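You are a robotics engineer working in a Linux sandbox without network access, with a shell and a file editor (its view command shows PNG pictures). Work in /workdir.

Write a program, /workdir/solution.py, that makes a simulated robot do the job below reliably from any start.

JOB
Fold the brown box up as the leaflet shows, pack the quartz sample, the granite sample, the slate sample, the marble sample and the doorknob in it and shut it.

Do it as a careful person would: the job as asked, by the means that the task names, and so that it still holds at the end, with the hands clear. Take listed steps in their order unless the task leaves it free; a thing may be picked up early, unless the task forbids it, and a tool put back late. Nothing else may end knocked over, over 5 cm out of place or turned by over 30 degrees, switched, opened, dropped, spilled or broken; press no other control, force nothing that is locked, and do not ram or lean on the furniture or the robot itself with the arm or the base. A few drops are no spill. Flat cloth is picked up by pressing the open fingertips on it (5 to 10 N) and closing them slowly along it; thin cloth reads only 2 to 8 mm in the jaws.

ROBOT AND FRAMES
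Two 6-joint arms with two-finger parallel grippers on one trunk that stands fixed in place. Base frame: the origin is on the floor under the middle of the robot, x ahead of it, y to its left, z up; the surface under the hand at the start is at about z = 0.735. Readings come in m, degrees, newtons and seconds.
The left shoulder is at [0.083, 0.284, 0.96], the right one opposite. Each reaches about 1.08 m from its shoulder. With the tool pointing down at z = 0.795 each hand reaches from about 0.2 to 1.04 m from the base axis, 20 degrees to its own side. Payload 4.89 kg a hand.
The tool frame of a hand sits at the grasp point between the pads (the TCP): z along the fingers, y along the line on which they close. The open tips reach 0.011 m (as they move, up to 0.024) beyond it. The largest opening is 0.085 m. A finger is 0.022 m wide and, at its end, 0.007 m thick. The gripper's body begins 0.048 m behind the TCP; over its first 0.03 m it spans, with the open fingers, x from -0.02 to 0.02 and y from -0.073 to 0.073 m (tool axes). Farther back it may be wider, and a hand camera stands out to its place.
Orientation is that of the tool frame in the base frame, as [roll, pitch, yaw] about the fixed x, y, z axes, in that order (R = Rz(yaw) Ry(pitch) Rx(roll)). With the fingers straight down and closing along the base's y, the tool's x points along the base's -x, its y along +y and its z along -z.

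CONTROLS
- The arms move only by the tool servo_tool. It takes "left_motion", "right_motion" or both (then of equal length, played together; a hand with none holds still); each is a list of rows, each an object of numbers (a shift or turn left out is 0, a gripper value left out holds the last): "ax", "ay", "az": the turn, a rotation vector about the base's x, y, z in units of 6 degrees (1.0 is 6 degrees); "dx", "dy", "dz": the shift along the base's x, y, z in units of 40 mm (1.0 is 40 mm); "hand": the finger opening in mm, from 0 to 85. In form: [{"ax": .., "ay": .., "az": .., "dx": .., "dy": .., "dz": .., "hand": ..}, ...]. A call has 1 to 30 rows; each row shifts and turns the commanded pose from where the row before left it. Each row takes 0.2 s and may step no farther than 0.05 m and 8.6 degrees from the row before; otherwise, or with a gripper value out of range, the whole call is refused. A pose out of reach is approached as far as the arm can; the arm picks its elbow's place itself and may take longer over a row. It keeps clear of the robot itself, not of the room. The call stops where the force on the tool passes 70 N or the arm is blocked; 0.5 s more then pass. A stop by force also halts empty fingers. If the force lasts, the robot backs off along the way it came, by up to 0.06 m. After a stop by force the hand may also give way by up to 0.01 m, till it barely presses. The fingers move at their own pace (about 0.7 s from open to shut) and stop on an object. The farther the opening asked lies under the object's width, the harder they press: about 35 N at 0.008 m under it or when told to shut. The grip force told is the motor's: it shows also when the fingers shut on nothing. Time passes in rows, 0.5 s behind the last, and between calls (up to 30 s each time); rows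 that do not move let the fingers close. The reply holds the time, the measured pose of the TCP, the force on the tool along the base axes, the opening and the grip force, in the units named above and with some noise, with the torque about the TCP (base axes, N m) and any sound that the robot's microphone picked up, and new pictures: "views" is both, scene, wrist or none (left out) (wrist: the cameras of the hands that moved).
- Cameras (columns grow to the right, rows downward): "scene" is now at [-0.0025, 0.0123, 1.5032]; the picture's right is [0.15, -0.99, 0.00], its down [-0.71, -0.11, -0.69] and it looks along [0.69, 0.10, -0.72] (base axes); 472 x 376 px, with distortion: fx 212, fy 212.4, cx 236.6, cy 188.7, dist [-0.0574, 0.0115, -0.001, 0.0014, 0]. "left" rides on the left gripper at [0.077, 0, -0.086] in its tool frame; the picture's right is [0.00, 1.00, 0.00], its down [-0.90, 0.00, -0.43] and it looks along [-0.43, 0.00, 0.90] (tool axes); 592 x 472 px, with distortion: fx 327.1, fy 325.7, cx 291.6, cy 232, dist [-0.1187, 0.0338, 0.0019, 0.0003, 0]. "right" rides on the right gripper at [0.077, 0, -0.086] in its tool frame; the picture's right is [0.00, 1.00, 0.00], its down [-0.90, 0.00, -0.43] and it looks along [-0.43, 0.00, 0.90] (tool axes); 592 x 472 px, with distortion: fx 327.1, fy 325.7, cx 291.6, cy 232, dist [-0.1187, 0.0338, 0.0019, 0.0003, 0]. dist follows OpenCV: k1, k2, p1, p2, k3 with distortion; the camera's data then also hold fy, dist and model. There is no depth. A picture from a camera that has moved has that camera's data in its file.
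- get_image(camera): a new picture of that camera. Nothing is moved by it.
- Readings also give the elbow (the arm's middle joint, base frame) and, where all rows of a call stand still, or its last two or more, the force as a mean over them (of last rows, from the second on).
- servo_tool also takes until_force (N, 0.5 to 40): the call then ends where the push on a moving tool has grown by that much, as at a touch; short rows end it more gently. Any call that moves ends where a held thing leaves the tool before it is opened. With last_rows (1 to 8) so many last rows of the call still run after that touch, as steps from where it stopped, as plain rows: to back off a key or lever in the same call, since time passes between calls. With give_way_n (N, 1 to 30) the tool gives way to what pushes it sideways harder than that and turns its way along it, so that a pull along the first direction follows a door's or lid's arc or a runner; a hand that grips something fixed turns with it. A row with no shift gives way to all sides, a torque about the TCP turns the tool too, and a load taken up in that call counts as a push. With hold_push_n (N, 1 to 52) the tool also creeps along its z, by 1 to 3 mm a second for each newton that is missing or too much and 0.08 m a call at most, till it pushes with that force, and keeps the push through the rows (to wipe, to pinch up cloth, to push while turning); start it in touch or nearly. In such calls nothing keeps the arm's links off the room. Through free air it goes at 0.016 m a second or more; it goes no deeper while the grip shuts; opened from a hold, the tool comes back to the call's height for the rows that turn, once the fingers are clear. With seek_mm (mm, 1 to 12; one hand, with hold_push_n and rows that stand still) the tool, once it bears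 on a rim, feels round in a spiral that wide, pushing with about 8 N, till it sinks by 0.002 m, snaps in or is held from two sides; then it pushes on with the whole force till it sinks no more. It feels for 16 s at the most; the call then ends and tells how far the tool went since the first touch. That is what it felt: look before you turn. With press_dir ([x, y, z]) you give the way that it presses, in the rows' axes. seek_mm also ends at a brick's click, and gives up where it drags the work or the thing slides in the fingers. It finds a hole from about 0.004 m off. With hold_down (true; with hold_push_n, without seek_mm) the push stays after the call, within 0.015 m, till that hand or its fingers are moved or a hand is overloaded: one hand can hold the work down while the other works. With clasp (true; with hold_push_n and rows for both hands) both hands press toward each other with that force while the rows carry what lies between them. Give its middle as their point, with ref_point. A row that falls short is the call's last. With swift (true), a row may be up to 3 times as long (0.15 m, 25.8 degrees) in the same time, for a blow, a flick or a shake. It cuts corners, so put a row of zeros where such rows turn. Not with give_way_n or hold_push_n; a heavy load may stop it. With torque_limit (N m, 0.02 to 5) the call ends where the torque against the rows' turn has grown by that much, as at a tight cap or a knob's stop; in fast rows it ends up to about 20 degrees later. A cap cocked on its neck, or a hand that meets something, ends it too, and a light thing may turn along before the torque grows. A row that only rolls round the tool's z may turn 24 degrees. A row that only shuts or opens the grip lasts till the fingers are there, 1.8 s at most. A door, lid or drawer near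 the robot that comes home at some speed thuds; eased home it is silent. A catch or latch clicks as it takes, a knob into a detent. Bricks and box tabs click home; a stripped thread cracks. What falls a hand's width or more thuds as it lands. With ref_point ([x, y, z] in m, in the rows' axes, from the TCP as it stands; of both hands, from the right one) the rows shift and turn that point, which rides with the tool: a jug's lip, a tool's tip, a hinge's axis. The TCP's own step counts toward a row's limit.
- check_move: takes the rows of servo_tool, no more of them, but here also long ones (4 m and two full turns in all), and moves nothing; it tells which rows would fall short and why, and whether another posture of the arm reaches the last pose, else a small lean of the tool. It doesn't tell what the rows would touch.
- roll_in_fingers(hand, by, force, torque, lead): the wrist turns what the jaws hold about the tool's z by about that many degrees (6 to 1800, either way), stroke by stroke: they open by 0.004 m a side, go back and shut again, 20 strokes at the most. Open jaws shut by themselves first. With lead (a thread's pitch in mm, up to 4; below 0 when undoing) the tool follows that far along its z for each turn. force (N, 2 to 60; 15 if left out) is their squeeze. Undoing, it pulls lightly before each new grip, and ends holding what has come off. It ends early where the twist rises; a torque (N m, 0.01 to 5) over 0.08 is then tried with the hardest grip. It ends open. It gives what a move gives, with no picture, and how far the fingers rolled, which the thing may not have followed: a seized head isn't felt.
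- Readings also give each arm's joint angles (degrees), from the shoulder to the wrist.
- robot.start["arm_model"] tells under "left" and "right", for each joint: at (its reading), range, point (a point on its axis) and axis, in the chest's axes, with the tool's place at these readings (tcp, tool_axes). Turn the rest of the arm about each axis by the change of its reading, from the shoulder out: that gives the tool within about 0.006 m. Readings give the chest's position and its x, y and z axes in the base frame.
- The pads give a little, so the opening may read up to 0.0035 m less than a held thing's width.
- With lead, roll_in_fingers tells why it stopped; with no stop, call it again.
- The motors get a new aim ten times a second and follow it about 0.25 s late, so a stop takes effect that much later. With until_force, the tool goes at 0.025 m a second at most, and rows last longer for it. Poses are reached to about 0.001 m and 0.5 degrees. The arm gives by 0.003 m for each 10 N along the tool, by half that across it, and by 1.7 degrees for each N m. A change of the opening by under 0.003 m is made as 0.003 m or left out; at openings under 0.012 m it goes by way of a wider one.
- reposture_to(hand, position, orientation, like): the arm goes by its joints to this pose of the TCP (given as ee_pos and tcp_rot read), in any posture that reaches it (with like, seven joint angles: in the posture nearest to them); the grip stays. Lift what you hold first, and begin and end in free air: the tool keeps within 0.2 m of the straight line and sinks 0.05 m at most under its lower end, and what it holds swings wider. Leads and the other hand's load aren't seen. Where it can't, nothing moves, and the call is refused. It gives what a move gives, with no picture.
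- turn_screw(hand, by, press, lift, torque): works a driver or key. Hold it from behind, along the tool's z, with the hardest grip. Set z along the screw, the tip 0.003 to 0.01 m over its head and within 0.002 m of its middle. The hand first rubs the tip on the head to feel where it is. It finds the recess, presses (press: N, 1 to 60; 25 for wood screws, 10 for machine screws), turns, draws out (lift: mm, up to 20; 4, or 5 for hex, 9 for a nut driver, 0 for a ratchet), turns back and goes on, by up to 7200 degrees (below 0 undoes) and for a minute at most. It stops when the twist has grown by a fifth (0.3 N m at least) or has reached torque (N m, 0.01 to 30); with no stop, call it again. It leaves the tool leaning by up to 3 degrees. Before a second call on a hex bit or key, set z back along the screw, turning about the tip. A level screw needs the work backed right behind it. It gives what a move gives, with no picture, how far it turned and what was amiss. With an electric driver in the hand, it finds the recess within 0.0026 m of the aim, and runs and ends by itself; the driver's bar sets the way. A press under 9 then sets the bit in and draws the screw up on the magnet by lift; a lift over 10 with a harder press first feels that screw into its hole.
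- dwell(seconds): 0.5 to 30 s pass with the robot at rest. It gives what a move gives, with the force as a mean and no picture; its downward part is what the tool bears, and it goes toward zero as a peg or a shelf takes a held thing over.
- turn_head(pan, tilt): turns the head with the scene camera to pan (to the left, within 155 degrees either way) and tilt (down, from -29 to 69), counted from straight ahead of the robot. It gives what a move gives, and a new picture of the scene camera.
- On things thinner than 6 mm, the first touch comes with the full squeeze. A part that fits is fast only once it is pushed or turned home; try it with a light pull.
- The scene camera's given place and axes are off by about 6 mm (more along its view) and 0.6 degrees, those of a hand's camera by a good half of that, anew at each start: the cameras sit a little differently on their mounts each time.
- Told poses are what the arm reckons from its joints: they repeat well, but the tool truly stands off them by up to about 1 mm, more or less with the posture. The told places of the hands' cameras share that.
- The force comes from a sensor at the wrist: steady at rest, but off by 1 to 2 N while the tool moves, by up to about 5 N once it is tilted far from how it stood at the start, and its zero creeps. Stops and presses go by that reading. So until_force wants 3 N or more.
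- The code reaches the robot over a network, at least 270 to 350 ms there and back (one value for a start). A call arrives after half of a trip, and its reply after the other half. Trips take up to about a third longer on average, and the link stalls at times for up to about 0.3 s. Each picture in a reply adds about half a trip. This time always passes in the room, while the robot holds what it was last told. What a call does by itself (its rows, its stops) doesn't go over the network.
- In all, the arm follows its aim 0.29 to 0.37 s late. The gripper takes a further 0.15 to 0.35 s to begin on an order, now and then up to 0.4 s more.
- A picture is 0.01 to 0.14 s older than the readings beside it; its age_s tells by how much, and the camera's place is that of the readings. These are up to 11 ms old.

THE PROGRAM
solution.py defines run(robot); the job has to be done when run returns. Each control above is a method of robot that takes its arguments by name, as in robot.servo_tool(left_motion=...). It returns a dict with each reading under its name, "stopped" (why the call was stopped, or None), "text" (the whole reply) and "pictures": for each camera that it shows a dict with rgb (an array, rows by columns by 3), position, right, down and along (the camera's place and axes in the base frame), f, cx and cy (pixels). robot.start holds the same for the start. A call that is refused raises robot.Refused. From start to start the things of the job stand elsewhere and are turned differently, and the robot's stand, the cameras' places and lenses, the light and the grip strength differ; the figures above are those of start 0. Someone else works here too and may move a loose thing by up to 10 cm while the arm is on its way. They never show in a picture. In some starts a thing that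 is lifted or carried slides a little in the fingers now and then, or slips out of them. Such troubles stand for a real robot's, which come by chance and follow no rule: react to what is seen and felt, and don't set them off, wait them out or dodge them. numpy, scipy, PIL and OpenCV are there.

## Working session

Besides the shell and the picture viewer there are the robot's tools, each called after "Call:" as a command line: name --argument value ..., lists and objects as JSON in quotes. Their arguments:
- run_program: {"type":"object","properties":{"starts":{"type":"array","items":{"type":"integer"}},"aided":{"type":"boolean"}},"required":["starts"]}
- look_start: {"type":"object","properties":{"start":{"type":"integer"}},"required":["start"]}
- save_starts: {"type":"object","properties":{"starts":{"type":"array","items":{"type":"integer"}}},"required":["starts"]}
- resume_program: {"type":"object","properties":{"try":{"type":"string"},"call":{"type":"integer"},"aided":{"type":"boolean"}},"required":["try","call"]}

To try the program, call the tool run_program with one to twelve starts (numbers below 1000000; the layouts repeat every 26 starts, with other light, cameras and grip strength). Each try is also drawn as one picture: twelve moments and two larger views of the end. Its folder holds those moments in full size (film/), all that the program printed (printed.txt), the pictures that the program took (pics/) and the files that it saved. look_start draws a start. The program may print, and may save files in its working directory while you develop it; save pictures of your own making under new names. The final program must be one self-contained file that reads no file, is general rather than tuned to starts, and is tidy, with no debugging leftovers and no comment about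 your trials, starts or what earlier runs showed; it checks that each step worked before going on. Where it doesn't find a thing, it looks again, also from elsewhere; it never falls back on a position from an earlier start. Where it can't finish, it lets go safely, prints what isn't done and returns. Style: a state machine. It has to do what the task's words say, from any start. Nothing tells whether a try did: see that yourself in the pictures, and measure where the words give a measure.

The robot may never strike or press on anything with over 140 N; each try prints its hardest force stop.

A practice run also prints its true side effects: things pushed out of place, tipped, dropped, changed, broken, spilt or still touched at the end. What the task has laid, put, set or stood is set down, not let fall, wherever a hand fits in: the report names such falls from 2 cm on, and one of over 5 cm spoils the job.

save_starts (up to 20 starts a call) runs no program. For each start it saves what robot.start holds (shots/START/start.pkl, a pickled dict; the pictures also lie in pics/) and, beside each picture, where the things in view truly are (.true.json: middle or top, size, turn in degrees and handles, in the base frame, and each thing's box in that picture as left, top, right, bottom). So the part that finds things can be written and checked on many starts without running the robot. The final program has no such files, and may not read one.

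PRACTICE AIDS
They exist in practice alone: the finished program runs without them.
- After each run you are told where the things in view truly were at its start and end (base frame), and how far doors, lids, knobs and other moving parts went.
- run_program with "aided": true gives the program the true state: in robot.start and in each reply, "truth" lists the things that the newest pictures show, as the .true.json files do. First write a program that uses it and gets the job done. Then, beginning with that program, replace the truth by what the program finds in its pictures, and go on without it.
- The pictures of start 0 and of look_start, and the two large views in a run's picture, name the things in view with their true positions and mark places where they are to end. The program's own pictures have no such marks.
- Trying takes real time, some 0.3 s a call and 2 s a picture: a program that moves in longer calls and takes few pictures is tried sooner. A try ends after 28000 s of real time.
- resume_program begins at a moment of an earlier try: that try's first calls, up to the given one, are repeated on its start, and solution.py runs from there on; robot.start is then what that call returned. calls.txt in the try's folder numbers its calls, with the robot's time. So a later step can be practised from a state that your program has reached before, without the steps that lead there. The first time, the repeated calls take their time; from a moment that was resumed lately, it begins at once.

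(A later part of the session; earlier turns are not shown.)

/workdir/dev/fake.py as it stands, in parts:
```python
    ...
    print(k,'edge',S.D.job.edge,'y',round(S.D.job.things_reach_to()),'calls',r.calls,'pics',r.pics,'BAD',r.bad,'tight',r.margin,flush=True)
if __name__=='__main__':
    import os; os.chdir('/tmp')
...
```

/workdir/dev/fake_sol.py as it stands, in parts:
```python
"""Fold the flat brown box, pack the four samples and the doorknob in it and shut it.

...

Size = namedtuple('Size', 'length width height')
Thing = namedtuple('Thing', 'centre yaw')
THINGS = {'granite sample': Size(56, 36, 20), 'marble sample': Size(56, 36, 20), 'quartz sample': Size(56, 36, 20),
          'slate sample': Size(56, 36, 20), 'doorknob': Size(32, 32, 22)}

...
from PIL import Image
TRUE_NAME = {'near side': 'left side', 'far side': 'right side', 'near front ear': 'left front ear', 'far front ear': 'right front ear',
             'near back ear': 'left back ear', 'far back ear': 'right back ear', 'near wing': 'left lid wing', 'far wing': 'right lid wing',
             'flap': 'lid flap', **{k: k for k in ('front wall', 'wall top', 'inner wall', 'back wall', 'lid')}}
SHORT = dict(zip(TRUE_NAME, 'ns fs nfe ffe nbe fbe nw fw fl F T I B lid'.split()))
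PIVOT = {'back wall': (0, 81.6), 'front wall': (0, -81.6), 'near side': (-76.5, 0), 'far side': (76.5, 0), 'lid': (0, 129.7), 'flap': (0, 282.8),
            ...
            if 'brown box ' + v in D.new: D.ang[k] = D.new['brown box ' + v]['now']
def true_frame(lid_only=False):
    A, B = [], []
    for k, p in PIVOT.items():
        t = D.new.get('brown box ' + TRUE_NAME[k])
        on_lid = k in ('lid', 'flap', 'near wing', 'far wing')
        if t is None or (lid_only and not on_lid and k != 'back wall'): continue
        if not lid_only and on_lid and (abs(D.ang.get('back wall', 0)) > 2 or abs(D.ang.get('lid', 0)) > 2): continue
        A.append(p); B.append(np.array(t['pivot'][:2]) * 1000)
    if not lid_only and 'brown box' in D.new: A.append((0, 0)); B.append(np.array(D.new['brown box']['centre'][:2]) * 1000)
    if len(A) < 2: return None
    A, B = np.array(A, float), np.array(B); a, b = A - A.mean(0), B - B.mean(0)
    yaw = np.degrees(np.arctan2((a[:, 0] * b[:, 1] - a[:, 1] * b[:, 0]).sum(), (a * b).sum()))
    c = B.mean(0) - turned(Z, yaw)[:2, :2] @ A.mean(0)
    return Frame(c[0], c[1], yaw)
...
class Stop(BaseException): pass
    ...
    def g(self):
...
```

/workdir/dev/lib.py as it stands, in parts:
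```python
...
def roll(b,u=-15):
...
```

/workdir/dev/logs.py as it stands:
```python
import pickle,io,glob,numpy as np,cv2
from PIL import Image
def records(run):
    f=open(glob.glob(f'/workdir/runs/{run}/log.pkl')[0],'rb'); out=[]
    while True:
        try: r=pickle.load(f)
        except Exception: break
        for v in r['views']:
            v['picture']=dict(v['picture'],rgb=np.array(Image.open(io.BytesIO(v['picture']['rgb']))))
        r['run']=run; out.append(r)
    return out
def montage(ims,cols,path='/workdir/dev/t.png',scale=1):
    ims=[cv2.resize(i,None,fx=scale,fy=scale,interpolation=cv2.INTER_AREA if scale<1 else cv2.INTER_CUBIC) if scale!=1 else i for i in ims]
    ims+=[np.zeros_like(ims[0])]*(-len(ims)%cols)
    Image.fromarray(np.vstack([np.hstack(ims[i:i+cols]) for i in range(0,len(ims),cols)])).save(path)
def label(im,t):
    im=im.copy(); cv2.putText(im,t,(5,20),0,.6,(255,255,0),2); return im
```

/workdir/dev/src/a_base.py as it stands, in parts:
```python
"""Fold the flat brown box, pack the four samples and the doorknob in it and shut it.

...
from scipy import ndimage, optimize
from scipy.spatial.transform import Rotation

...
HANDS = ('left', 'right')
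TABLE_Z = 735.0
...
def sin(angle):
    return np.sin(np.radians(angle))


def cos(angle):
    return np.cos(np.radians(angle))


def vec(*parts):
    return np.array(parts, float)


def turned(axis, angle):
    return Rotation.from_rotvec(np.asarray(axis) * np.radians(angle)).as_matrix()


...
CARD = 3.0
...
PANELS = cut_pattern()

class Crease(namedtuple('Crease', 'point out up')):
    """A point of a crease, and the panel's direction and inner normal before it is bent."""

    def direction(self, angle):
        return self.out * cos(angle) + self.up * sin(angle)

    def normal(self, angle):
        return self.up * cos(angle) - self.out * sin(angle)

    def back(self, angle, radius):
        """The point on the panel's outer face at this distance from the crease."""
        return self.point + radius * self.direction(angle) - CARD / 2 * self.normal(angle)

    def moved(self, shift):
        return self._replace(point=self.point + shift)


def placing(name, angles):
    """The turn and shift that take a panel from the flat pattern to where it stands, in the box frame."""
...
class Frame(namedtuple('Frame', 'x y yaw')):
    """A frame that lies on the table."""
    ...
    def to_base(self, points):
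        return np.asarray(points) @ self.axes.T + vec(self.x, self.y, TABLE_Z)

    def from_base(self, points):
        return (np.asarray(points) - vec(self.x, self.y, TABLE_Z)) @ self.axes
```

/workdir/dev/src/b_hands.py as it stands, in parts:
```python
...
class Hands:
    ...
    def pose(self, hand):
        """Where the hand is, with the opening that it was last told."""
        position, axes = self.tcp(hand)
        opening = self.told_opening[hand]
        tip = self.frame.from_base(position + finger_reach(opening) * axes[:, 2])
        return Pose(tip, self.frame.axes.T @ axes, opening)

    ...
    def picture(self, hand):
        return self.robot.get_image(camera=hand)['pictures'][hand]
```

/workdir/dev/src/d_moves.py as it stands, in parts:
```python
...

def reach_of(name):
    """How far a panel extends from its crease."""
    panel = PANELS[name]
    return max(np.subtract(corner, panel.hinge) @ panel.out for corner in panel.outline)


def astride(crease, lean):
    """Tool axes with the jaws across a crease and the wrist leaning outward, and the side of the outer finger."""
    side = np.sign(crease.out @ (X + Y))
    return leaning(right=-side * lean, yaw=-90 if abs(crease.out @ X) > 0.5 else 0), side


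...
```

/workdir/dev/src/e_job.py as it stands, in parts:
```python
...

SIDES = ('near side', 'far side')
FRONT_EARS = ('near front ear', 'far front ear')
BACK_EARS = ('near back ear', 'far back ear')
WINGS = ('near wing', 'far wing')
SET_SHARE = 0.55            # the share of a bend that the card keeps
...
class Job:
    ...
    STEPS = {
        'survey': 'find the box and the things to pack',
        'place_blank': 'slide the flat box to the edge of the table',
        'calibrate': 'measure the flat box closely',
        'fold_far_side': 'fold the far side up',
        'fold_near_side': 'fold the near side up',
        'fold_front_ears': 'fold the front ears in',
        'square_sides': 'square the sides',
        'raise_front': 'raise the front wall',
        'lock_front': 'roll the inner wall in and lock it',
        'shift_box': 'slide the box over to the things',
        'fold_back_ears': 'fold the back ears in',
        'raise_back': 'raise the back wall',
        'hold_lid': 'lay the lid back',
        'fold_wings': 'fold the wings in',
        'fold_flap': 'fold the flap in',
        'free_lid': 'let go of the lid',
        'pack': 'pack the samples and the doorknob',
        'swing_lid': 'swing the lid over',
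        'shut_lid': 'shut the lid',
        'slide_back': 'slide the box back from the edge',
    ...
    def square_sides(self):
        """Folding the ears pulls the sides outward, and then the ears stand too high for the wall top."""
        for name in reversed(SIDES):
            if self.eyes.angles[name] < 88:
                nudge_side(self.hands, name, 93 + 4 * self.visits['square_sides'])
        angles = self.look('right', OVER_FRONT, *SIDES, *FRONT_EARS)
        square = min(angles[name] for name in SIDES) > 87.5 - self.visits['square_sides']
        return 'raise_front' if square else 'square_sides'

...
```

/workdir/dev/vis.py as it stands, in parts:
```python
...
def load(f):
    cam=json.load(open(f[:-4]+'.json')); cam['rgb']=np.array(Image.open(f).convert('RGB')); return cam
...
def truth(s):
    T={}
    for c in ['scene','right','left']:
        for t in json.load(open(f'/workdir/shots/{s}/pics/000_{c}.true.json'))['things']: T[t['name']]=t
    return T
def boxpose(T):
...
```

```bash
cd /workdir && cat > dev/src/c_vision.py <<'E'

# ------------------------------------------------------------------ seeing edges

SLANTS = 12
BROWN, BLUE = -0.22, -0.73      # limits of a colour's warmth, counted from that of card and wood


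def tints(rgb, floor):
    """Log brightness, redness and yellowness."""
    red, green, blue = np.moveaxis(np.log(rgb + floor), -1, 0)
    return np.dstack([green, red - green, green - blue])


def step_filter(slant):
    """Answers with the height of a step across a line of this slant."""
    row, column = np.mgrid[-9:10, -9:10]
    along, across = column * cos(slant) + row * sin(slant), row * cos(slant) - column * sin(slant)
    weights = across * np.exp(-(along / 3.5) ** 2 / 2 - across ** 2 / 2)
    return (weights / weights[weights > 0].sum()).astype(np.float32)


def clear_of_gripper(shape, opening):
    """The part of a hand camera's picture that its own fingers do not hide."""
    mask, inner = np.ones(shape, np.uint8), 1.3 * opening
    finger = np.array([(inner - 9, 260 + inner / 7), (inner + 42, 260 + inner / 7), (inner + 70, 330),
                       (305, 430 - 0.7 * inner), (305, 480), (-5, 480), (-5, 415), (inner - 32, 415), (inner - 20, 300)])
    for side in (-1, 1):
        cv2.fillPoly(mask, [(finger * (side, 1) + (shape[1] / 2 - 2, 0)).astype(np.int32)], 0)
    return mask > 0


class View:
    """A hand camera's picture: where points fall in it, their colour, and the edges that it shows at each slant.

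    An edge is a pair of points a little way apart. A mount is a camera's error: a shift and a turn in its own axes.
    """

    def __init__(self, hand, picture, opening, mount):
        self.hand = hand
        self.told = 1000 * np.array(picture['position']), np.transpose([picture[k] for k in ('right', 'down', 'along')])
        self.focus, self.centre = vec(picture['f'], picture['fy']), vec(picture['cx'], picture['cy'])
        self.distortion = [float(term) for term in picture['dist']]
        self.remount(mount)
        rgb = picture['rgb'].astype(np.float32)
        self.clear = clear_of_gripper(rgb.shape[:2], opening)
        self.colour = tints(cv2.GaussianBlur(rgb, (0, 0), 2), 4)
        self.colour -= np.median(self.colour[self.clear & (self.colour[..., 1:].sum(-1) > 0.3)], axis=0)
        self.warmth = self.colour[..., 1:].sum(-1)
        self.brown = ndimage.binary_erosion(self.clear & (self.warmth > BROWN), iterations=3)
        weighted = tints(rgb, 15) * np.float32([1, 3, 2])
        self.steps = np.array([np.linalg.norm(cv2.filter2D(weighted, -1, step_filter(slant)), axis=-1)
                               for slant in np.arange(SLANTS) * 180 / SLANTS])
        self.faint = 2.4 * np.median(self.steps[:, self.brown])
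        self.spread = {}

    def remount(self, mount):
        position, axes = self.told
        self.position = position + axes @ mount[:3]
        self.axes = axes @ Rotation.from_rotvec(mount[3:], degrees=True).as_matrix()

    def project(self, points):
        local = (points - self.position).astype(np.float32) @ self.axes.astype(np.float32)
        depth = np.maximum(local[..., 2], 20)
        x, y = local[..., 0] / depth, local[..., 1] / depth
        k1, k2, p1, p2, k3 = self.distortion
        square = x * x + y * y
        gain = 1 + square * (k1 + square * (k2 + square * k3)) + 2 * (p1 * y + p2 * x)
        return np.stack([x * gain + p2 * square, y * gain + p1 * square], axis=-1) * self.focus + self.centre

    def cells(self, pixels):
        rows, columns = self.clear.shape
        return (np.clip(pixels[..., 1] + 0.5, 0, rows - 1).astype(int),
                np.clip(pixels[..., 0] + 0.5, 0, columns - 1).astype(int))

    def at(self, image, points):
        """What a map of the picture holds at these points."""
        return image[self.cells(self.project(points))]

    def lines(self, edges):
        """The pixel, direction and slant number of each edge."""
        ends = self.project(edges)
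        direction = ends[..., 1, :] - ends[..., 0, :]
        slant = np.rint(np.arctan2(direction[..., 1], direction[..., 0]) * (SLANTS / np.pi)).astype(int) % SLANTS
        return ends[..., 0, :] + direction / 2, direction, slant

    def clarity(self, step):
        return step ** 2 / (step ** 2 + self.faint ** 2)

    def support(self, edges, mask, slack=1):
        """From -0.5 to 0.5: whether the picture shows each edge within slack pixels; 0 outside the mask."""
        if slack not in self.spread:
            kernel = np.ones((2 * slack + 1,) * 2, np.uint8)
            self.spread[slack] = np.array([self.clarity(cv2.dilate(step, kernel)) - 0.5 for step in self.steps])
        middle, _, slant = self.lines(edges)
        row, column = self.cells(middle)
        return self.spread[slack][slant, row, column] * mask[row, column]

    def nearest_steps(self, edges, mask, reach):
        """For each edge: the pixel of the step that the picture shows nearby, the normal there and its clarity."""
        middle, direction, slant = self.lines(edges)
        normal = direction[:, ::-1] * (-1, 1) / (np.linalg.norm(direction, axis=1, keepdims=True) + 1e-6)
        offsets = np.arange(-reach - 1, reach + 1.1, 0.5)
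        probes = middle[:, None] + offsets[:, None] * normal[:, None]
        profile = ndimage.map_coordinates(
            self.steps, [slant[:, None] + 0 * offsets, probes[..., 1], probes[..., 0]], order=1)
        before, here, after = profile[:, :-4], profile[:, 2:-2], profile[:, 4:]
        merit = self.clarity(here) * (here > before) * (here >= after) * np.exp(-(offsets[2:-2] / reach) ** 2)
        best = np.arange(len(edges)), merit.argmax(axis=1)
        bend = np.minimum(before[best] - 2 * here[best] + after[best], -1e-6)
        offset = offsets[2:-2][best[1]] + np.clip((before[best] - after[best]) / (2 * bend), -0.5, 0.5)
        clarity = self.clarity(here[best]) * (merit[best] > 0) * mask[self.cells(middle)]
        return middle + offset[:, None] * normal, normal, clarity


def grid(*ranges):
    return np.stack(np.meshgrid(*ranges, indexing='ij'), axis=-1).reshape(-1, len(ranges))


def around(reach, step):
    return np.arange(-np.ceil(reach / step), np.ceil(reach / step) + 1) * step


def laid_at(points, frames):
    """The points of a shape in the base frame, for each of many frames."""
    frames = np.reshape(frames, (-1,) + (1,) * (points.ndim - 1) + (3,))
    c, s, (u, v, z) = cos(frames[..., 2]), sin(frames[..., 2]), np.moveaxis(points, -1, 0)
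    return np.stack([frames[..., 0] + c * u - s * v, frames[..., 1] + s * u + c * v, TABLE_Z + z + 0 * c], axis=-1)


def search(view, edges, mask, guess, reach, swing, step):
    """The frame within reach and swing of a guess at which a shape's edges are best borne out, coarse to fine."""
    pivot = edges.mean(axis=(0, 1)) * (1, 1, 0)
    edges, middle = edges - pivot, guess.to_base(pivot)
    steps = vec(step, step, np.degrees(step / np.sqrt(np.mean(edges[..., :2] ** 2) * 2)))
    frames = vec(*middle[:2], guess.yaw) + grid(around(reach, step), around(reach, step), around(swing, steps[2]))
    scale = view.focus[0] / np.linalg.norm(view.position - middle)
    while True:
        some, slack = edges[::1 + len(edges) * len(frames) // 3000000], round(0.55 * steps[0] * scale)
        scores = np.concatenate([view.support(laid_at(some, part), mask, slack).sum(axis=1)
                                 for part in np.array_split(frames, 1 + len(frames) // 1000)])
        frames = frames[np.argsort(-scores)[:30]]
        if steps[0] < 1.5:
            x, y, yaw = frames[0]
            return Frame(*(vec(x, y, 0) - turned(Z, yaw) @ pivot)[:2], yaw)
        steps /= 2
        frames = np.unique((frames[:, None] + grid(*[(-1, 0, 1)] * 3) * steps).reshape(-1, 3).round(4), axis=0)


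def adjust(sights, guess, expected, leeway):
    """Least squares on edges. sights(numbers) yields views, each with its mask and the edges that it should show."""
    def pixels(numbers):
        return np.concatenate([view.lines(edges)[0] for view, _, edges in sights(numbers)])

    numbers, stiffness = np.array(guess, float), np.asarray(leeway, float) ** -2
    for reach in (4, 3, 2, 2, 2):
        found = [view.nearest_steps(edges, mask, reach) for view, mask, edges in sights(numbers)]
        targets, normals, clarity = map(np.concatenate, zip(*found))
        here = pixels(numbers)
        misses = np.sum((targets - here) * normals, axis=1)
        slopes = np.array([np.sum((pixels(numbers + 0.1 * unit) - here) * normals, axis=1) / 0.1
                           for unit in np.eye(len(numbers))])
        weighted = slopes * clarity / (1 + (2.5 * misses / reach) ** 2)
        numbers += np.linalg.solve(weighted @ slopes.T + np.diag(stiffness),
                                   weighted @ misses + stiffness * (expected - numbers))
    return numbers


def edges_along(corners, spacing):
    """Edges spread over the sides of a polygon."""
    edges = []
    for start, end in zip(np.array(corners, float), np.roll(corners, -1, axis=0)):
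        length = np.linalg.norm(end - start)
        count = round(length / spacing)
        edges += [start + (end - start) * ((k + 0.5) / count + vec(-1, 1) / length)[:, None] for k in range(count)]
    return np.array(edges)


# ------------------------------------------------------------------ seeing the box

SLOTS = [[(s * u, v) for u, v in ((23.5, -78), (60, -78), (60, -73.5), (23.5, -73.5))] for s in (-1, 1)]
NUMBER = {name: number for number, name in enumerate(PANELS)}


def lineage(name):
    return [name] + lineage(PANELS[name].parent) if name else []


class BoxModel:
    """The edges of the box's panels, and which of them a camera can see."""

    CORNER, FINENESS = vec(-130, -190), 3

    def __init__(self):
        self.pattern = np.full((520 * self.FINENESS, 260 * self.FINENESS), -1, np.int8)
        outlines = [(NUMBER[name], panel.outline) for name, panel in PANELS.items()]
        for number, outline in outlines + [(-1, slot) for slot in SLOTS]:
            corners = np.rint((outline - self.CORNER) * self.FINENESS).astype(np.int32)
            cv2.fillPoly(self.pattern, [corners], number)
        parts = [(number, edges_along([(u, v, z) for u, v in outline], 6))
                 for number, outline in outlines + [(NUMBER['base'], slot) for slot in SLOTS] for z in (0, CARD)]
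        self.flat = np.concatenate([edges for _, edges in parts])
        self.owner = np.concatenate([[number] * len(edges) for number, edges in parts])
        middle, across = self.flat.mean(axis=1), np.cross(self.flat[:, 1] - self.flat[:, 0], Z) / 2
        one, other = self.panel_at(middle + across), self.panel_at(middle - across)
        self.crease = np.where(np.minimum(one, other) >= 0, np.maximum(one, other), -1)

    def panel_at(self, points):
        cells = np.clip(np.rint((points[..., :2] - self.CORNER) * self.FINENESS), 0,
                        np.subtract(self.pattern.shape[::-1], 1)).astype(int)
        return self.pattern[cells[..., 1], cells[..., 0]]

    @staticmethod
    def placings(angles):
        return map(np.array, zip(*[placing(name, angles) for name in PANELS]))

    def edges(self, chosen, angles):
        turns, shifts = self.placings(angles)
        owner = self.owner[chosen]
        return self.flat[chosen] @ turns[owner].transpose(0, 2, 1) + shifts[owner, None]

    def in_sight(self, names, angles, camera):
        """The numbers of the named panels' edges that are not flat creases, nor hidden behind card."""
        shows = np.array([abs(angles[name]) > 60 for name in PANELS] + [True])
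        chosen = np.flatnonzero(np.isin(self.owner, [NUMBER[name] for name in names]) & shows[self.crease])
        turns, shifts = self.placings(angles)
        starts = (self.edges(chosen, angles).mean(axis=1) - shifts[:, None]) @ turns
        rays = (camera - shifts[:, None]) @ turns - starts
        rays /= np.linalg.norm(rays, axis=-1, keepdims=True)
        hidden = np.zeros(len(chosen), bool)
        for face in (0, CARD):
            way = (face - starts[..., 2]) / (rays[..., 2] + 1e-9)
            met = self.panel_at(starts + way[..., None] * rays) == np.arange(len(PANELS))[:, None]
            hidden |= np.any(met & (way > 0.5), axis=0)
        return chosen[~hidden]


# ------------------------------------------------------------------ seeing the things

Size = namedtuple('Size', 'length width height')
Thing = namedtuple('Thing', 'centre yaw')
THINGS = {'quartz sample': Size(56, 36, 20), 'granite sample': Size(56, 36, 20), 'slate sample': Size(56, 36, 20),
          'marble sample': Size(56, 36, 20), 'doorknob': Size(32, 32, 22)}


class Eyes:
    """What is known of the cameras' mounts, the box's place and its panels' angles."""

    MOUNT_LEEWAY = (3, 3, 4, 0.35, 0.35, 0.35)

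    def __init__(self):
        self.box = BoxModel()
        self.frame, self.angles = None, dict.fromkeys(PANELS, 0.0)
        self.mounts = {hand: np.zeros(6) for hand in HANDS}

    def sight(self, view, names, frame, angles):
        """The numbers of the edges that a view should show, and those edges in the box frame."""
        chosen = self.box.in_sight(names, angles, frame.from_base(view.position))
        return chosen, self.box.edges(chosen, angles)

    def scan(self, view, name, names, frame, angles):
        """The angle of a panel at which its edges and those of the other named panels are best borne out."""
        def score(angle):
            _, edges = self.sight(view, names, frame, {**angles, name: angle})
            return view.support(frame.to_base(edges), view.brown).sum() - abs(angle - angles[name]) / 40

        return max(np.arange(-70 if 'ear' in name else 0, 150, min(2, 100 / reach_of(name))), key=score)

    def measure(self, view, names, panels, frame, reach, swing, step):
        """Searches for the box, then for the named panels' angles; returns how well all that fits, too."""
        angles = dict(self.angles)
        moved_by = {panel: next((name for name in lineage(panel) if name in names), None) for panel in panels}
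        _, edges = self.sight(view, [panel for panel in panels if not moved_by[panel]], frame, angles)
        frame = search(view, edges, view.brown, frame, reach, swing, step)
        for name in names:
            angles[name] = self.scan(view, name, [panel for panel in panels if moved_by[panel] == name], frame, angles)
        chosen, _ = self.sight(view, panels, frame, angles)

        def sights(numbers):
            edges = self.box.edges(chosen, {**angles, **dict(zip(names, numbers[3:]))})
            yield view, view.brown, Frame(*numbers[:3]).to_base(edges)

        guess = vec(*frame, *[angles[name] for name in names])
        numbers = adjust(sights, guess, guess, [3, 3, 1] + [3] * len(names))
        support = view.support(next(sights(numbers))[2], view.brown)
        fit = support.sum() / max(np.count_nonzero(support), 100)
        return fit, Frame(*numbers[:3]), dict(zip(names, numbers[3:]))

    def track(self, view, names=(), panels=PANELS):
        """Finds the box near where it was or, failing that, farther off, and measures the named panels' angles."""
        for reach, swing, step in ((9, 3, 3), (120, 45, 8)):
            self.fit, frame, angles = self.measure(view, names, panels, self.frame, reach, swing, step)
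            if self.fit > 0.15:
                self.frame = frame
                self.angles.update(angles)
                return True
        return False

    def find_blank(self, view):
        self.fit, frame, _ = self.measure(view, (), PANELS, Frame(760, 190, 0), 220, 50, 10)
        if self.fit > 0.1:
            self.frame = frame
        return self.fit > 0.1

    def calibrate(self, views):
        """Fits the box's place and both cameras' mounts to several views of the box."""
        shapes = [self.sight(view, PANELS, self.frame, self.angles)[1] for view in views]

        def sights(numbers):
            for view, edges in zip(views, shapes):
                view.remount(numbers[3:].reshape(2, 6)[HANDS.index(view.hand)])
                yield view, view.brown, Frame(*numbers[:3]).to_base(edges)

        expected = vec(*self.frame, *np.zeros(12))
        leeway = (10, 10, 3) + self.MOUNT_LEEWAY * 2
        numbers = adjust(sights, adjust(sights, expected, expected, leeway), expected, leeway)
        self.frame, self.mounts = Frame(*numbers[:3]), dict(zip(HANDS, numbers[3:].reshape(2, 6)))
        self.fit = min(np.mean(s[s != 0]) for s in (view.support(edges, mask) for view, mask, edges in sights(numbers)))
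        return self.fit > 0.15
E
python3 - <<'E'
p='/workdir/dev/src/d_moves.py'; s=open(p).read()
a=s.index("def reach_of"); b=s.index("def astride(")
r=s[a:b]; open(p,'w').write(s[:a]+s[b:])
p='/workdir/dev/src/a_base.py'; s=open(p).read()
s=s.replace("class Crease(",r+"class Crease(",1); open(p,'w').write(s)
E
cat > dev/vtest.py <<'E'
"""offline vision checks"""
import sys,time,json,glob; sys.path.insert(0,'/workdir/dev')
import numpy as np,cv2,types,vis
from logs import *
S=types.ModuleType('S'); exec(compile(''.join(open(f).read() for f in sorted(glob.glob('/workdir/dev/src/*.py'))),'src','exec'),S.__dict__)
np.set_printoptions(precision=1,suppress=True,linewidth=200)
def mkview(v,eyes):
    w=S.View(v['hand'],v['picture'],1000*v['reply'][v['hand']+'_opening'],eyes.mounts[v['hand']]); w.rgb=v['picture']['rgb']; return w
def shot(s,hand='left'):
    cam=vis.load(f'/workdir/shots/{s}/pics/000_{hand}.png'); return dict(hand=hand,picture=cam,reply={hand+'_opening':.085})
def draw(view,edges,mask=None,k=2,im=None):
    if im is None:
        im=cv2.resize(view.rgb,None,fx=k,fy=k,interpolation=cv2.INTER_CUBIC); im=(255*(im/255.)**.75).astype(np.uint8)
    sup=view.support(edges,view.brown if mask is None else mask); m=view.lines(edges)[0]
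    for p,s in zip(m,sup):
        if np.abs(p).max()<2000: cv2.circle(im,(int(((p[0]+.5)*k-.5)*16),int(((p[1]+.5)*k-.5)*16)),14,(0,90,255) if s==0 else (0,255,0) if s>0 else (255,0,0),-1,cv2.LINE_AA,4)
    return im
def drawbox(view,eyes,panels=None,k=2):
    return draw(view,eyes.frame.to_base(eyes.sight(view,panels or S.PANELS,eyes.frame,eyes.angles)[1]),k=k)
E
python3 - <<'E'
import sys; sys.path.insert(0,'/workdir/dev')
from vtest import *
ims=[]
for s in range(26):
    e=S.Eyes(); t=time.time(); v=mkview(shot(s),e); t1=time.time(); ok=e.find_blank(v); c,yaw=vis.boxpose(vis.truth(s))
    print(s,ok,round(e.fit,2),e.frame and np.array(e.frame)-[c[0]*1000,c[1]*1000,np.degrees(yaw)],f'faint {v.faint:.3f} t {t1-t:.1f} {time.time()-t1:.1f}')
E
```

```text
0 True 0.46 [ 0.6  1.1 -0.1] faint 0.034 t 0.6 0.7
1 True 0.48 [ 0.3 -3.9 -0.1] faint 0.041 t 0.5 0.7
2 True 0.46 [-3.2  2.1 -0.1] faint 0.041 t 0.5 0.6
3 True 0.42 [-1.7 -2.3 -0.2] faint 0.077 t 0.5 0.6
4 True 0.47 [-1.4  1.   0.1] faint 0.048 t 0.5 0.6
5 True 0.47 [-4.4  1.   0.1] faint 0.046 t 0.5 0.6
6 True 0.48 [-2.5  0.4 -0.4] faint 0.060 t 0.5 0.6
7 True 0.45 [ 6.5  4.7 -0. ] faint 0.037 t 0.5 0.6
8 True 0.46 [ 6.   2.9 -0.1] faint 0.054 t 0.5 0.6
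9 True 0.49 [ 0.7 -2.9  0. ] faint 0.049 t 0.5 0.6
10 True 0.45 [ 1.7 -0.3 -0.6] faint 0.059 t 0.5 0.6
11 True 0.47 [-0.4 -0.8  0.3] faint 0.038 t 0.5 0.6
12 True 0.48 [-3.9 -1.8  0. ] faint 0.046 t 0.5 0.6
13 True 0.44 [-0.9 -2.3  0.2] faint 0.063 t 0.5 0.6
14 True 0.42 [-0.4  0.3 -0.3] faint 0.071 t 0.5 0.7
15 True 0.48 [-0.5  1.9 -0. ] faint 0.041 t 0.5 0.6
16 True 0.45 [-0.6  4.8  0.2] faint 0.069 t 0.5 0.6
17 True 0.48 [-2.  -0.7  0. ] faint 0.047 t 0.5 0.6
18 True 0.45 [-7.   0.3 -0.4] faint 0.046 t 0.5 0.7
19 True 0.47 [-5.9 -1.8 -0.2] faint 0.063 t 0.6 0.7
20 True 0.46 [ 0.6 -1.3  0.1] faint 0.058 t 0.5 0.7
21 True 0.48 [2.3 0.9 0.2] faint 0.042 t 0.5 0.6
22 True 0.46 [-3.1 -1.6 -0.4] faint 0.079 t 0.5 0.6
23 True 0.46 [ 1.1 -2.7  0.2] faint 0.057 t 0.5 0.6
24 True 0.48 [ 4.5 -4.2  0.3] faint 0.048 t 0.5 0.6
25 True 0.46 [1.4 2.4 0.5] faint 0.045 t 0.5 0.6
```

```bash
cd /workdir
cat > dev/replay.py <<'E'
import sys; sys.path.insert(0,'/workdir/dev')
from vtest import *
SH=dict(zip(['near side','far side','near front ear','far front ear','near back ear','far back ear','near wing','far wing','flap','front wall','wall top','inner wall','back wall','lid'],'ns fs nfe ffe nbe fbe nw fw fl F T I B lid'.split()))
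TN={'near side': 'left side', 'far side': 'right side', 'near front ear': 'left front ear', 'far front ear': 'right front ear','near back ear': 'left back ear', 'far back ear': 'right back ear', 'near wing': 'left lid wing', 'far wing': 'right lid wing','flap': 'lid flap'}
LID=('lid','near wing','far wing','flap')
def replay(run,show=(),jitter=0,quiet=False):
    e=S.Eyes(); ims=[]; g=np.random.default_rng(1); out=[]
    for r in records(run):
        k=r['kind']
        if k not in('calibrate','track'): continue
        e.frame=S.Frame(*(np.array(r['pre']['frame'])+jitter*g.normal(size=3)*[1,1,.3])); e.angles=dict(r['pre']['angles']); t=time.time()
        vs=[mkview(v,e) for v in r['views']]; names=(); panels=S.PANELS
        if k=='calibrate': ok=e.calibrate(vs)
        else:
            names=r['args'][0]
            if r['args'][1] is True: panels=LID; e.angles['back wall']=0
            elif r['args'][1]: panels=r['args'][1]
            ok=e.track(vs[0],names,panels)
        tf=r['true_frame']; d=np.array(e.frame)-tf if tf else None
        tru=lambda n:(f"{r['truth']['brown box '+TN.get(n,n)]['now']:.0f}" if 'brown box '+TN.get(n,n) in r['truth'] else f"~{r['ang'].get(n,0):.0f}")
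        if not quiet: print(f"{r['n']:3d} {r['state'][:15]:15s} {'ok' if ok else 'NO'} {e.fit:.2f}",d,*[f"{SH[n]} {e.angles[n]:.0f}/{tru(n)}" for n in names],f'{time.time()-t:.1f}s',*(e.mounts.values() if k=='calibrate' else ()))
        if r['n'] in show: ims+=[label(drawbox(v,e,panels),f"{r['n']} {r['state']}")[:640] for v in vs]
    return ims
if __name__=='__main__':
    for run in sys.argv[1:]: print('--',run); replay(run,jitter=2)
E
python3 dev/replay.py 030_start3 030_start18
```

```text
-- 030_start3
 18 calibrate       ok 0.39 [-1.6  0.1 -0.3] 2.2s [ 0.3  1.3  6.1  0.1 -0.1 -0.2] [ 0.7 -4.7  0.2 -0.7 -0.6 -0.1]
 33 fold_far_side   ok 0.38 [-1.7  0.8 -0. ] fs 104/86 0.9s
 43 fold_near_side  ok 0.43 [-1.2  3.8 -0.1] ns 92/92 fs 118/86 nfe -32/~-32 ffe -21/-23 2.1s
 51 fold_front_ears ok 0.39 [-0.8  4.  -0.1] ns 95/85 fs 118/82 nfe 84/82 ffe 83/82 2.0s
 59 square_sides    ok 0.42 [-1.6  4.  -0. ] ns 93/92 fs 116/90 nfe 82/82 ffe -0/82 2.1s
 64 raise_front     ok 0.41 [1.3 4.  0.6] F 82/41 0.8s
 82 lock_front      ok 0.46 [-1.6  3.7  0. ] F 90/90 0.8s
 90 shift_box       ok 0.41 [-1.5  0.   0.2] nbe -33/~-32 fbe -25/-23 1.3s
100 fold_back_ears  ok 0.41 [-0.9  0.2 -0.4] nbe 93/92 fbe 95/92 1.4s
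106 raise_back      ok 0.37 [-0.8 -1.2 -0.1] B 34/~89 0.9s
113 hold_lid        ok 0.42 [-2.   0.4 -0.2] 0.5s
135 fold_wings      ok 0.44 [-1.5 -0.5 -0.1] nw 99/99 fw 118/98 1.2s
148 fold_flap       ok 0.43 [-1.3 -0.5 -0.3] fl 64/64 0.9s
152 free_lid        ok 0.46 [-1.8  3.8 -0.1] B 25/~27 0.9s
214 pack            ok 0.46 [-1.5  3.9 -0.1] B 25/~27 0.9s
221 swing_lid       ok 0.39 [-1.4  3.2 -0.4] B 136/51 lid 27/34 1.7s
235 shut_lid        ok 0.48 [-1.5  3.7 -0.1] lid 88/93 1.5s
240 slide_back      ok 0.48 [-1.5  3.8 -0.4] lid 88/93 1.5s
-- 030_start18
 30 calibrate       ok 0.43 [-0.3  0.8  0.4] 2.1s [ 0.3  0.3  6.7 -0.3  0.1 -0.7] [ 0.1  0.3  0.1 -0.1  0.3 -0.2]
 45 fold_far_side   ok 0.45 [-0.4  2.9  0.2] fs 105/89 0.9s
 55 fold_near_side  ok 0.45 [-0.4  1.2  0.3] ns 90/90 fs 89/89 nfe -25/~-26 ffe -30/-30 2.1s
 63 fold_front_ears ok 0.42 [-0.4  0.6  0.3] ns 84/84 fs 116/82 nfe 79/80 ffe 87/82 2.0s
 71 square_sides    ok 0.45 [-0.5  0.7  0.3] ns 93/90 fs 92/92 nfe 81/80 ffe 79/82 2.0s
 76 raise_front     ok 0.37 [1.4 0.1 0.8] F 84/41 0.8s
 93 lock_front      ok 0.45 [-0.9  0.5  0.2] F 89/90 0.8s
101 shift_box       ok 0.43 [-0.8  1.6  0.3] nbe -27/~-26 fbe -2/-30 1.3s
111 fold_back_ears  ok 0.44 [-0.7  1.2  0.3] nbe 93/92 fbe 92/91 1.4s
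117 raise_back      ok 0.42 [-0.6  0.3 -0.5] B 32/~89 1.0s
124 hold_lid        ok 0.46 [-0.3  1.4  0.3] 0.6s
146 fold_wings      ok 0.45 [-0.5  1.5  0.1] nw 94/99 fw 118/98 1.3s
159 fold_flap       ok 0.46 [0.9 0.5 0.3] fl 65/65 0.9s
166 free_lid        ok 0.45 [-0.5  0.7  0.3] B 26/~27 1.0s
228 pack            ok 0.45 [-0.4  0.8  0.2] B 27/~27 1.0s
235 swing_lid       ok 0.38 [-0.8  1.   0.4] B 134/52 lid 30/34 1.8s
251 shut_lid        ok 0.45 [-0.1 -0.1  0.3] lid 87/91 1.6s
256 slide_back      ok 0.46 [-0.5 -0.2  0.3] lid 92/91 1.6s
```

```bash
cd /workdir && python3 - <<'E'
import sys; sys.path.insert(0,'/workdir/dev')
from vtest import *
R={r['n']:r for r in records('030_start18')}
ims=[]
for n in (63,76,146,235):
    im=R[n]['views'][0]['picture']['rgb'][10:290,110:560]; ims.append((255*(im/255.)**.7).astype(np.uint8))
montage(ims,2,scale=2)
E
```

```text
(no output)
```

View /workdir/dev/t.png

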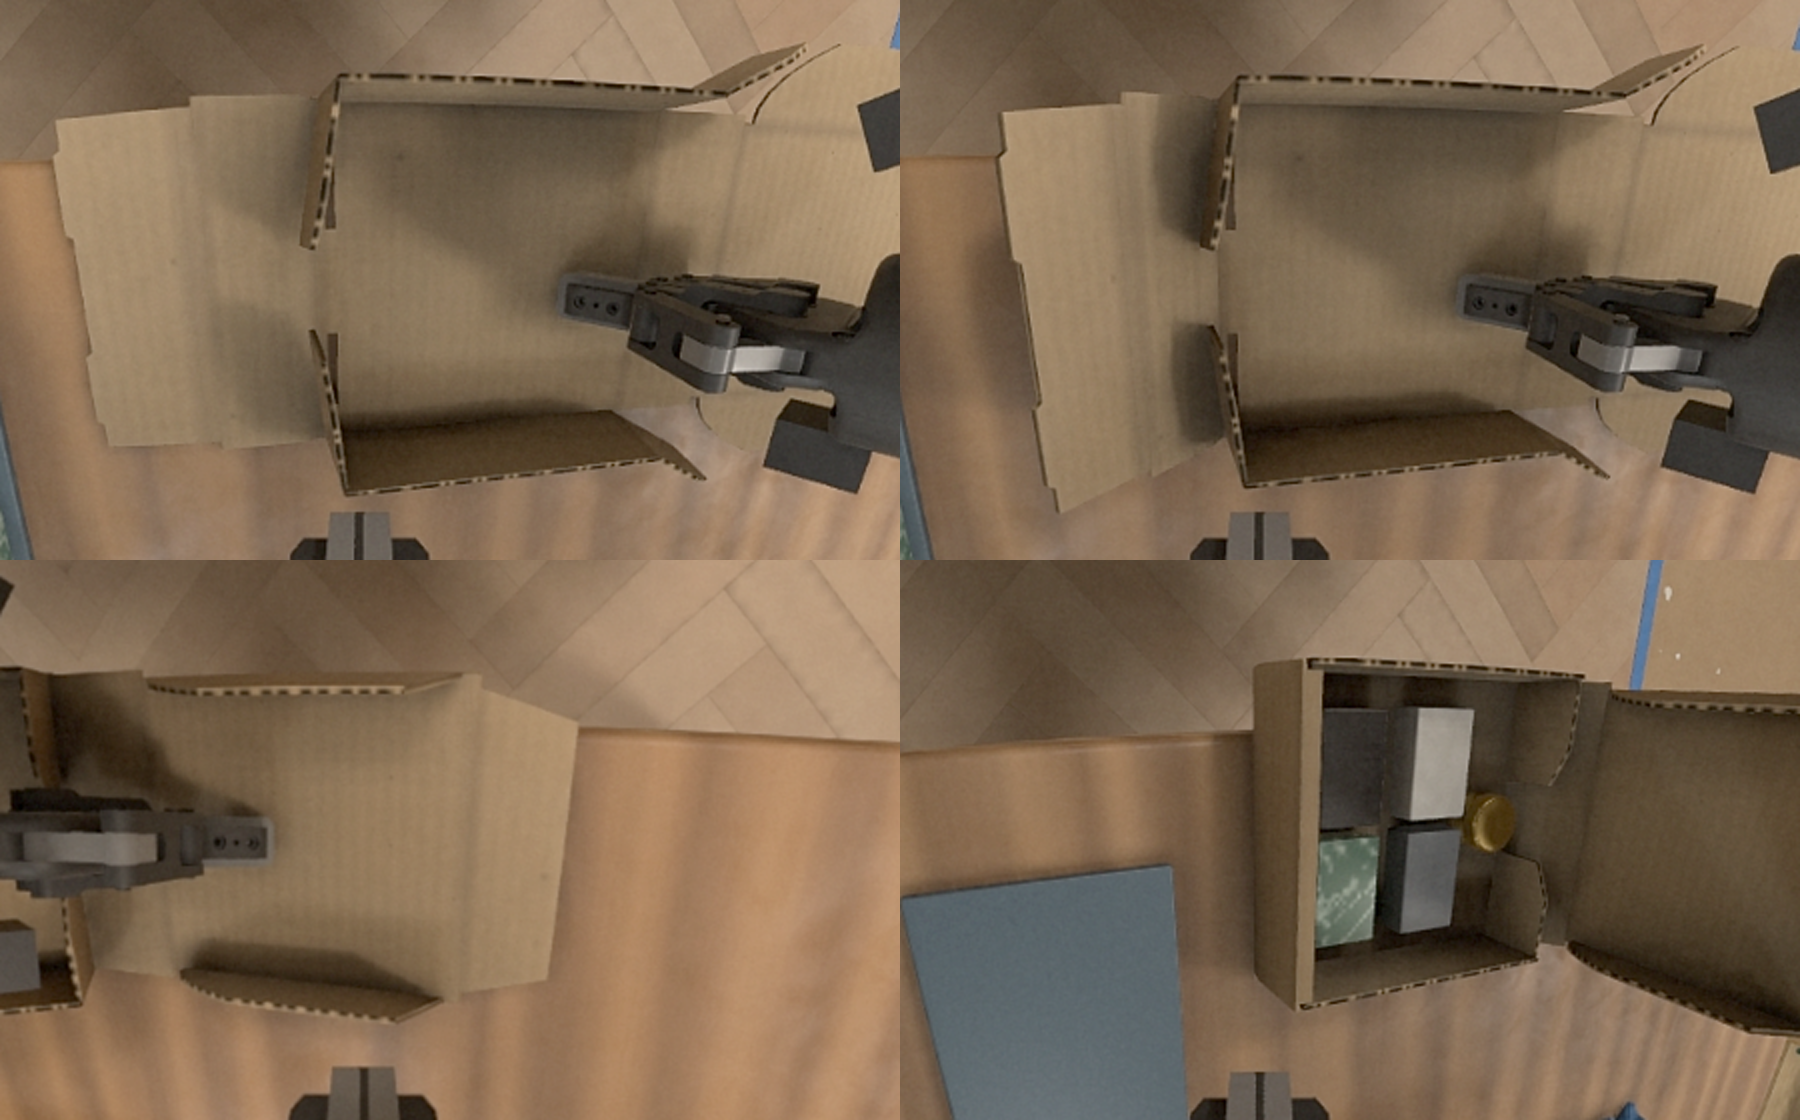

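```bash
cd /workdir && python3 - <<'E'
p='dev/src/c_vision.py'; s=open(p).read()
a=s.index("def step_filter"); b=s.index("def clear_of_gripper")
s=s[:a]+'''def sharp_steps(image, slant):
    """The height of the step across a line of this slant at each pixel; soft slopes, such as shadows, count little."""
    row, column = np.mgrid[-9:10, -9:10]
    along, across = column * cos(slant) + row * sin(slant), row * cos(slant) - column * sin(slant)
    weights = across * np.exp(-(along / 3.5) ** 2 / 2 - across ** 2 / 2)
    steps = np.linalg.norm(cv2.filter2D(image, -1, np.float32(weights / weights[weights > 0].sum())), axis=-1)
    beside = [np.roll(steps, (round(way * cos(slant)), round(-way * sin(slant))), (0, 1)) for way in (-3.4, 3.4)]
    return np.maximum(steps - np.minimum(*beside), 0)


'''+s[b:]
s=s.replace("""        self.steps = np.array([np.linalg.norm(cv2.filter2D(weighted, -1, step_filter(slant)), axis=-1)
                               for slant in np.arange(SLANTS) * 180 / SLANTS])
        self.faint = 2.4 * np.median(self.steps[:, self.brown])
""","""        self.steps = np.array([sharp_steps(weighted, slant) for slant in np.arange(SLANTS) * 180 / SLANTS])
        self.faint = 0.025 + 1.5 * np.percentile(self.steps[:, self.brown], 80)
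""")
s=s.replace("return step ** 2 / (step ** 2 + self.faint ** 2)","return step / (step + self.faint)")
s=s.replace("""    def nearest_steps(""","""    def total_support(self, edges, mask):
        \"\"\"Edges that fall on one another in the picture count only once.\"\"\"
        middle = self.lines(edges)[0]
        return np.sum(self.support(edges, mask) / KDTree(middle).query_ball_point(middle, 5, return_length=True))

    def nearest_steps(""")
s=s.replace("for reach in (4, 3, 2, 2, 2):","for reach in (4, 3, 2, 2, 2):")
s=s.replace("abs(angles[name]) > 60","abs(angles[name]) > 25")
a=s.index("    def scan(self"); b=s.index("        chosen, _ = self.sight(view, panels, frame, angles)")
s=s[:a]+'''    def scan(self, view, name, panels, frame, angles):
        """The angle of a panel at which the box's edges are best borne out."""
        def score(angle):
            _, edges = self.sight(view, panels, frame, {**angles, name: angle})
            return view.total_support(frame.to_base(edges), view.brown) - abs(angle - angles[name]) / 80

        return max(np.arange(-70 if 'ear' in name else 0, 135, min(3, 120 / reach_of(name))), key=score)

    def measure(self, view, names, panels, frame, reach, swing, step):
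        """Searches for the box, then for the named panels' angles; returns how well all that fits, too."""
        angles = dict(self.angles)

        def placed_without(unknown):
            return [panel for panel in panels if not set(lineage(panel)) & set(unknown)]

        _, edges = self.sight(view, placed_without(names), frame, angles)
        frame = search(view, edges, view.brown, frame, reach, swing, step)
        for done, name in enumerate(names, 1):
            angles[name] = self.scan(view, name, placed_without(names[done:]), frame, angles)
'''+s[b:]
a=s.index("        expected = vec(*self.frame, *np.zeros(12))"); b=s.index("        self.frame, self.mounts = ")
s=s[:a]+'''        def misses(numbers):
            gaps = [view.project(edges) - pixels for (view, _, edges), pixels in zip(sights(numbers), seen)]
            return np.concatenate([np.concatenate(gaps).ravel() / 10, (numbers - expected) / leeway])

        seen = [view.project(search(view, edges, view.brown, self.frame, 16, 3, 4).to_base(edges))
                for view, edges in zip(views, shapes)]
        expected, leeway = vec(*self.frame, *np.zeros(12)), vec(10, 10, 3, *self.MOUNT_LEEWAY * 2)
        numbers = optimize.least_squares(misses, expected, diff_step=None, x_scale=leeway, jac='2-point').x
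        for _ in range(2):
            numbers = adjust(sights, numbers, expected, leeway)
'''+s[b:]
s=s.replace("(points - self.position).astype(np.float32) @ self.axes.astype(np.float32)","(points - self.position) @ self.axes")
s=s.replace("optimize.least_squares(misses, expected, diff_step=None, x_scale=leeway, jac='2-point').x","optimize.least_squares(misses, expected, x_scale=leeway, max_nfev=5).x")
s=s.replace("fit > 0.15","fit > 0.05").replace("fit > 0.1\n","fit > 0.05\n").replace("fit > 0.1:","fit > 0.05:")
open(p,'w').write(s)
p='dev/src/a_base.py'; s=open(p).read()
s=s.replace("from scipy.spatial.transform","from scipy.spatial import KDTree\nfrom scipy.spatial.transform")
open(p,'w').write(s)
E
python3 dev/replay.py 030_start3 > /tmp/a.txt & cd /workdir; python3 dev/replay.py 030_start18; wait; cat /tmp/a.txt
```

```text
-- 030_start18
 30 calibrate       ok 0.29 [ 0.   1.4 -0. ] 2.9s [ 2.2  2.   7.2 -0.2 -0.2 -0.4] [ 0.9 -0.1  0.3 -0.2  0.1  0.1]
 45 fold_far_side   ok 0.32 [ 0.1  2.1 -0.2] fs 89/89 0.9s
 55 fold_near_side  ok 0.25 [0.2 1.5 0. ] ns 96/90 fs 89/89 nfe -32/~-26 ffe -30/-30 2.8s
 63 fold_front_ears ok 0.34 [ 0.2  1.  -0. ] ns 84/84 fs 83/82 nfe 79/80 ffe 84/82 2.5s
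 71 square_sides    ok 0.34 [ 0.3  1.1 -0.1] ns 91/90 fs 92/92 nfe 80/80 ffe 82/82 2.7s
 76 raise_front     ok 0.24 [1.6 0.4 0.4] F 44/41 0.9s
 93 lock_front      ok 0.34 [-0.2  0.9 -0.1] F 89/90 0.9s
101 shift_box       ok 0.27 [-0.3  2.7 -0. ] nbe -27/~-26 fbe -31/-30 1.9s
111 fold_back_ears  ok 0.27 [-0.3  2.1 -0.1] nbe 93/92 fbe 92/91 2.1s
117 raise_back      ok 0.26 [-0.2  0.8 -0.3] B 33/~89 1.1s
124 hold_lid        ok 0.33 [-1.   2.4 -0.1] 0.8s
146 fold_wings      ok 0.32 [0.7 2.4 0.1] nw 98/99 fw 99/98 1.1s
159 fold_flap       ok 0.32 [ 0.2  1.6 -0.1] fl 65/65 0.8s
166 free_lid        ok 0.31 [-0.4  1.1 -0.2] B 26/~27 1.0s
228 pack            ok 0.28 [-1.1  1.1  0.4] B 30/~27 1.0s
235 swing_lid       ok 0.32 [ 0.2  0.8 -0.2] B 49/52 lid 39/34 2.3s
251 shut_lid        ok 0.25 [3.1 0.3 0. ] lid 95/91 1.8s
256 slide_back      ok 0.35 [-0.3  0.4 -0. ] lid 92/91 1.9s
-- 030_start3
 18 calibrate       ok 0.32 [-0.3  1.2  0.3] 2.9s [-0.7  1.3  6.3  0.   0.3 -0.6] [-5.1 -1.3  0.1 -0.4  0.1 -0.3]
 33 fold_far_side   ok 0.30 [-0.2  0.1  0.6] fs 87/86 0.9s
 43 fold_near_side  ok 0.32 [-0.7  0.8  0.5] ns 92/92 fs 86/86 nfe -32/~-32 ffe -23/-23 2.6s
 51 fold_front_ears ok 0.32 [-0.7  1.   0.5] ns 84/85 fs 82/82 nfe 80/82 ffe 83/82 2.5s
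 59 square_sides    ok 0.29 [-1.   1.   0.6] ns 97/92 fs 90/90 nfe 83/82 ffe 82/82 2.5s
 64 raise_front     ok 0.21 [2.4 1.1 1.2] F 43/41 1.0s
 82 lock_front      ok 0.33 [-0.9  0.6  0.3] F 89/90 1.0s
 90 shift_box       ok 0.27 [-0.1  0.6  0.8] nbe -33/~-32 fbe -25/-23 1.8s
100 fold_back_ears  ok 0.27 [0.4 0.7 0.3] nbe 93/92 fbe 95/92 1.9s
106 raise_back      ok 0.26 [ 2.3 -0.7  0.3] B 33/~89 1.1s
113 hold_lid        ok 0.31 [0.8 0.7 0.3] 0.7s
135 fold_wings      ok 0.25 [ 1.9 -0.1  0.5] nw 99/99 fw 133/98 1.0s
148 fold_flap       ok 0.30 [2.  0.  0.4] fl 65/64 0.8s
152 free_lid        ok 0.32 [-0.4  0.6  0.4] B 26/~27 1.2s
214 pack            ok 0.31 [1.7 0.8 0.5] B 28/~27 1.0s
221 swing_lid       ok 0.32 [-0.3  0.3  0.1] B 51/51 lid 34/34 2.4s
235 shut_lid        ok 0.29 [2.8 0.6 0.5] lid 95/93 1.9s
240 slide_back      ok 0.28 [2.7 0.6 0.1] lid 95/93 2.1s
```

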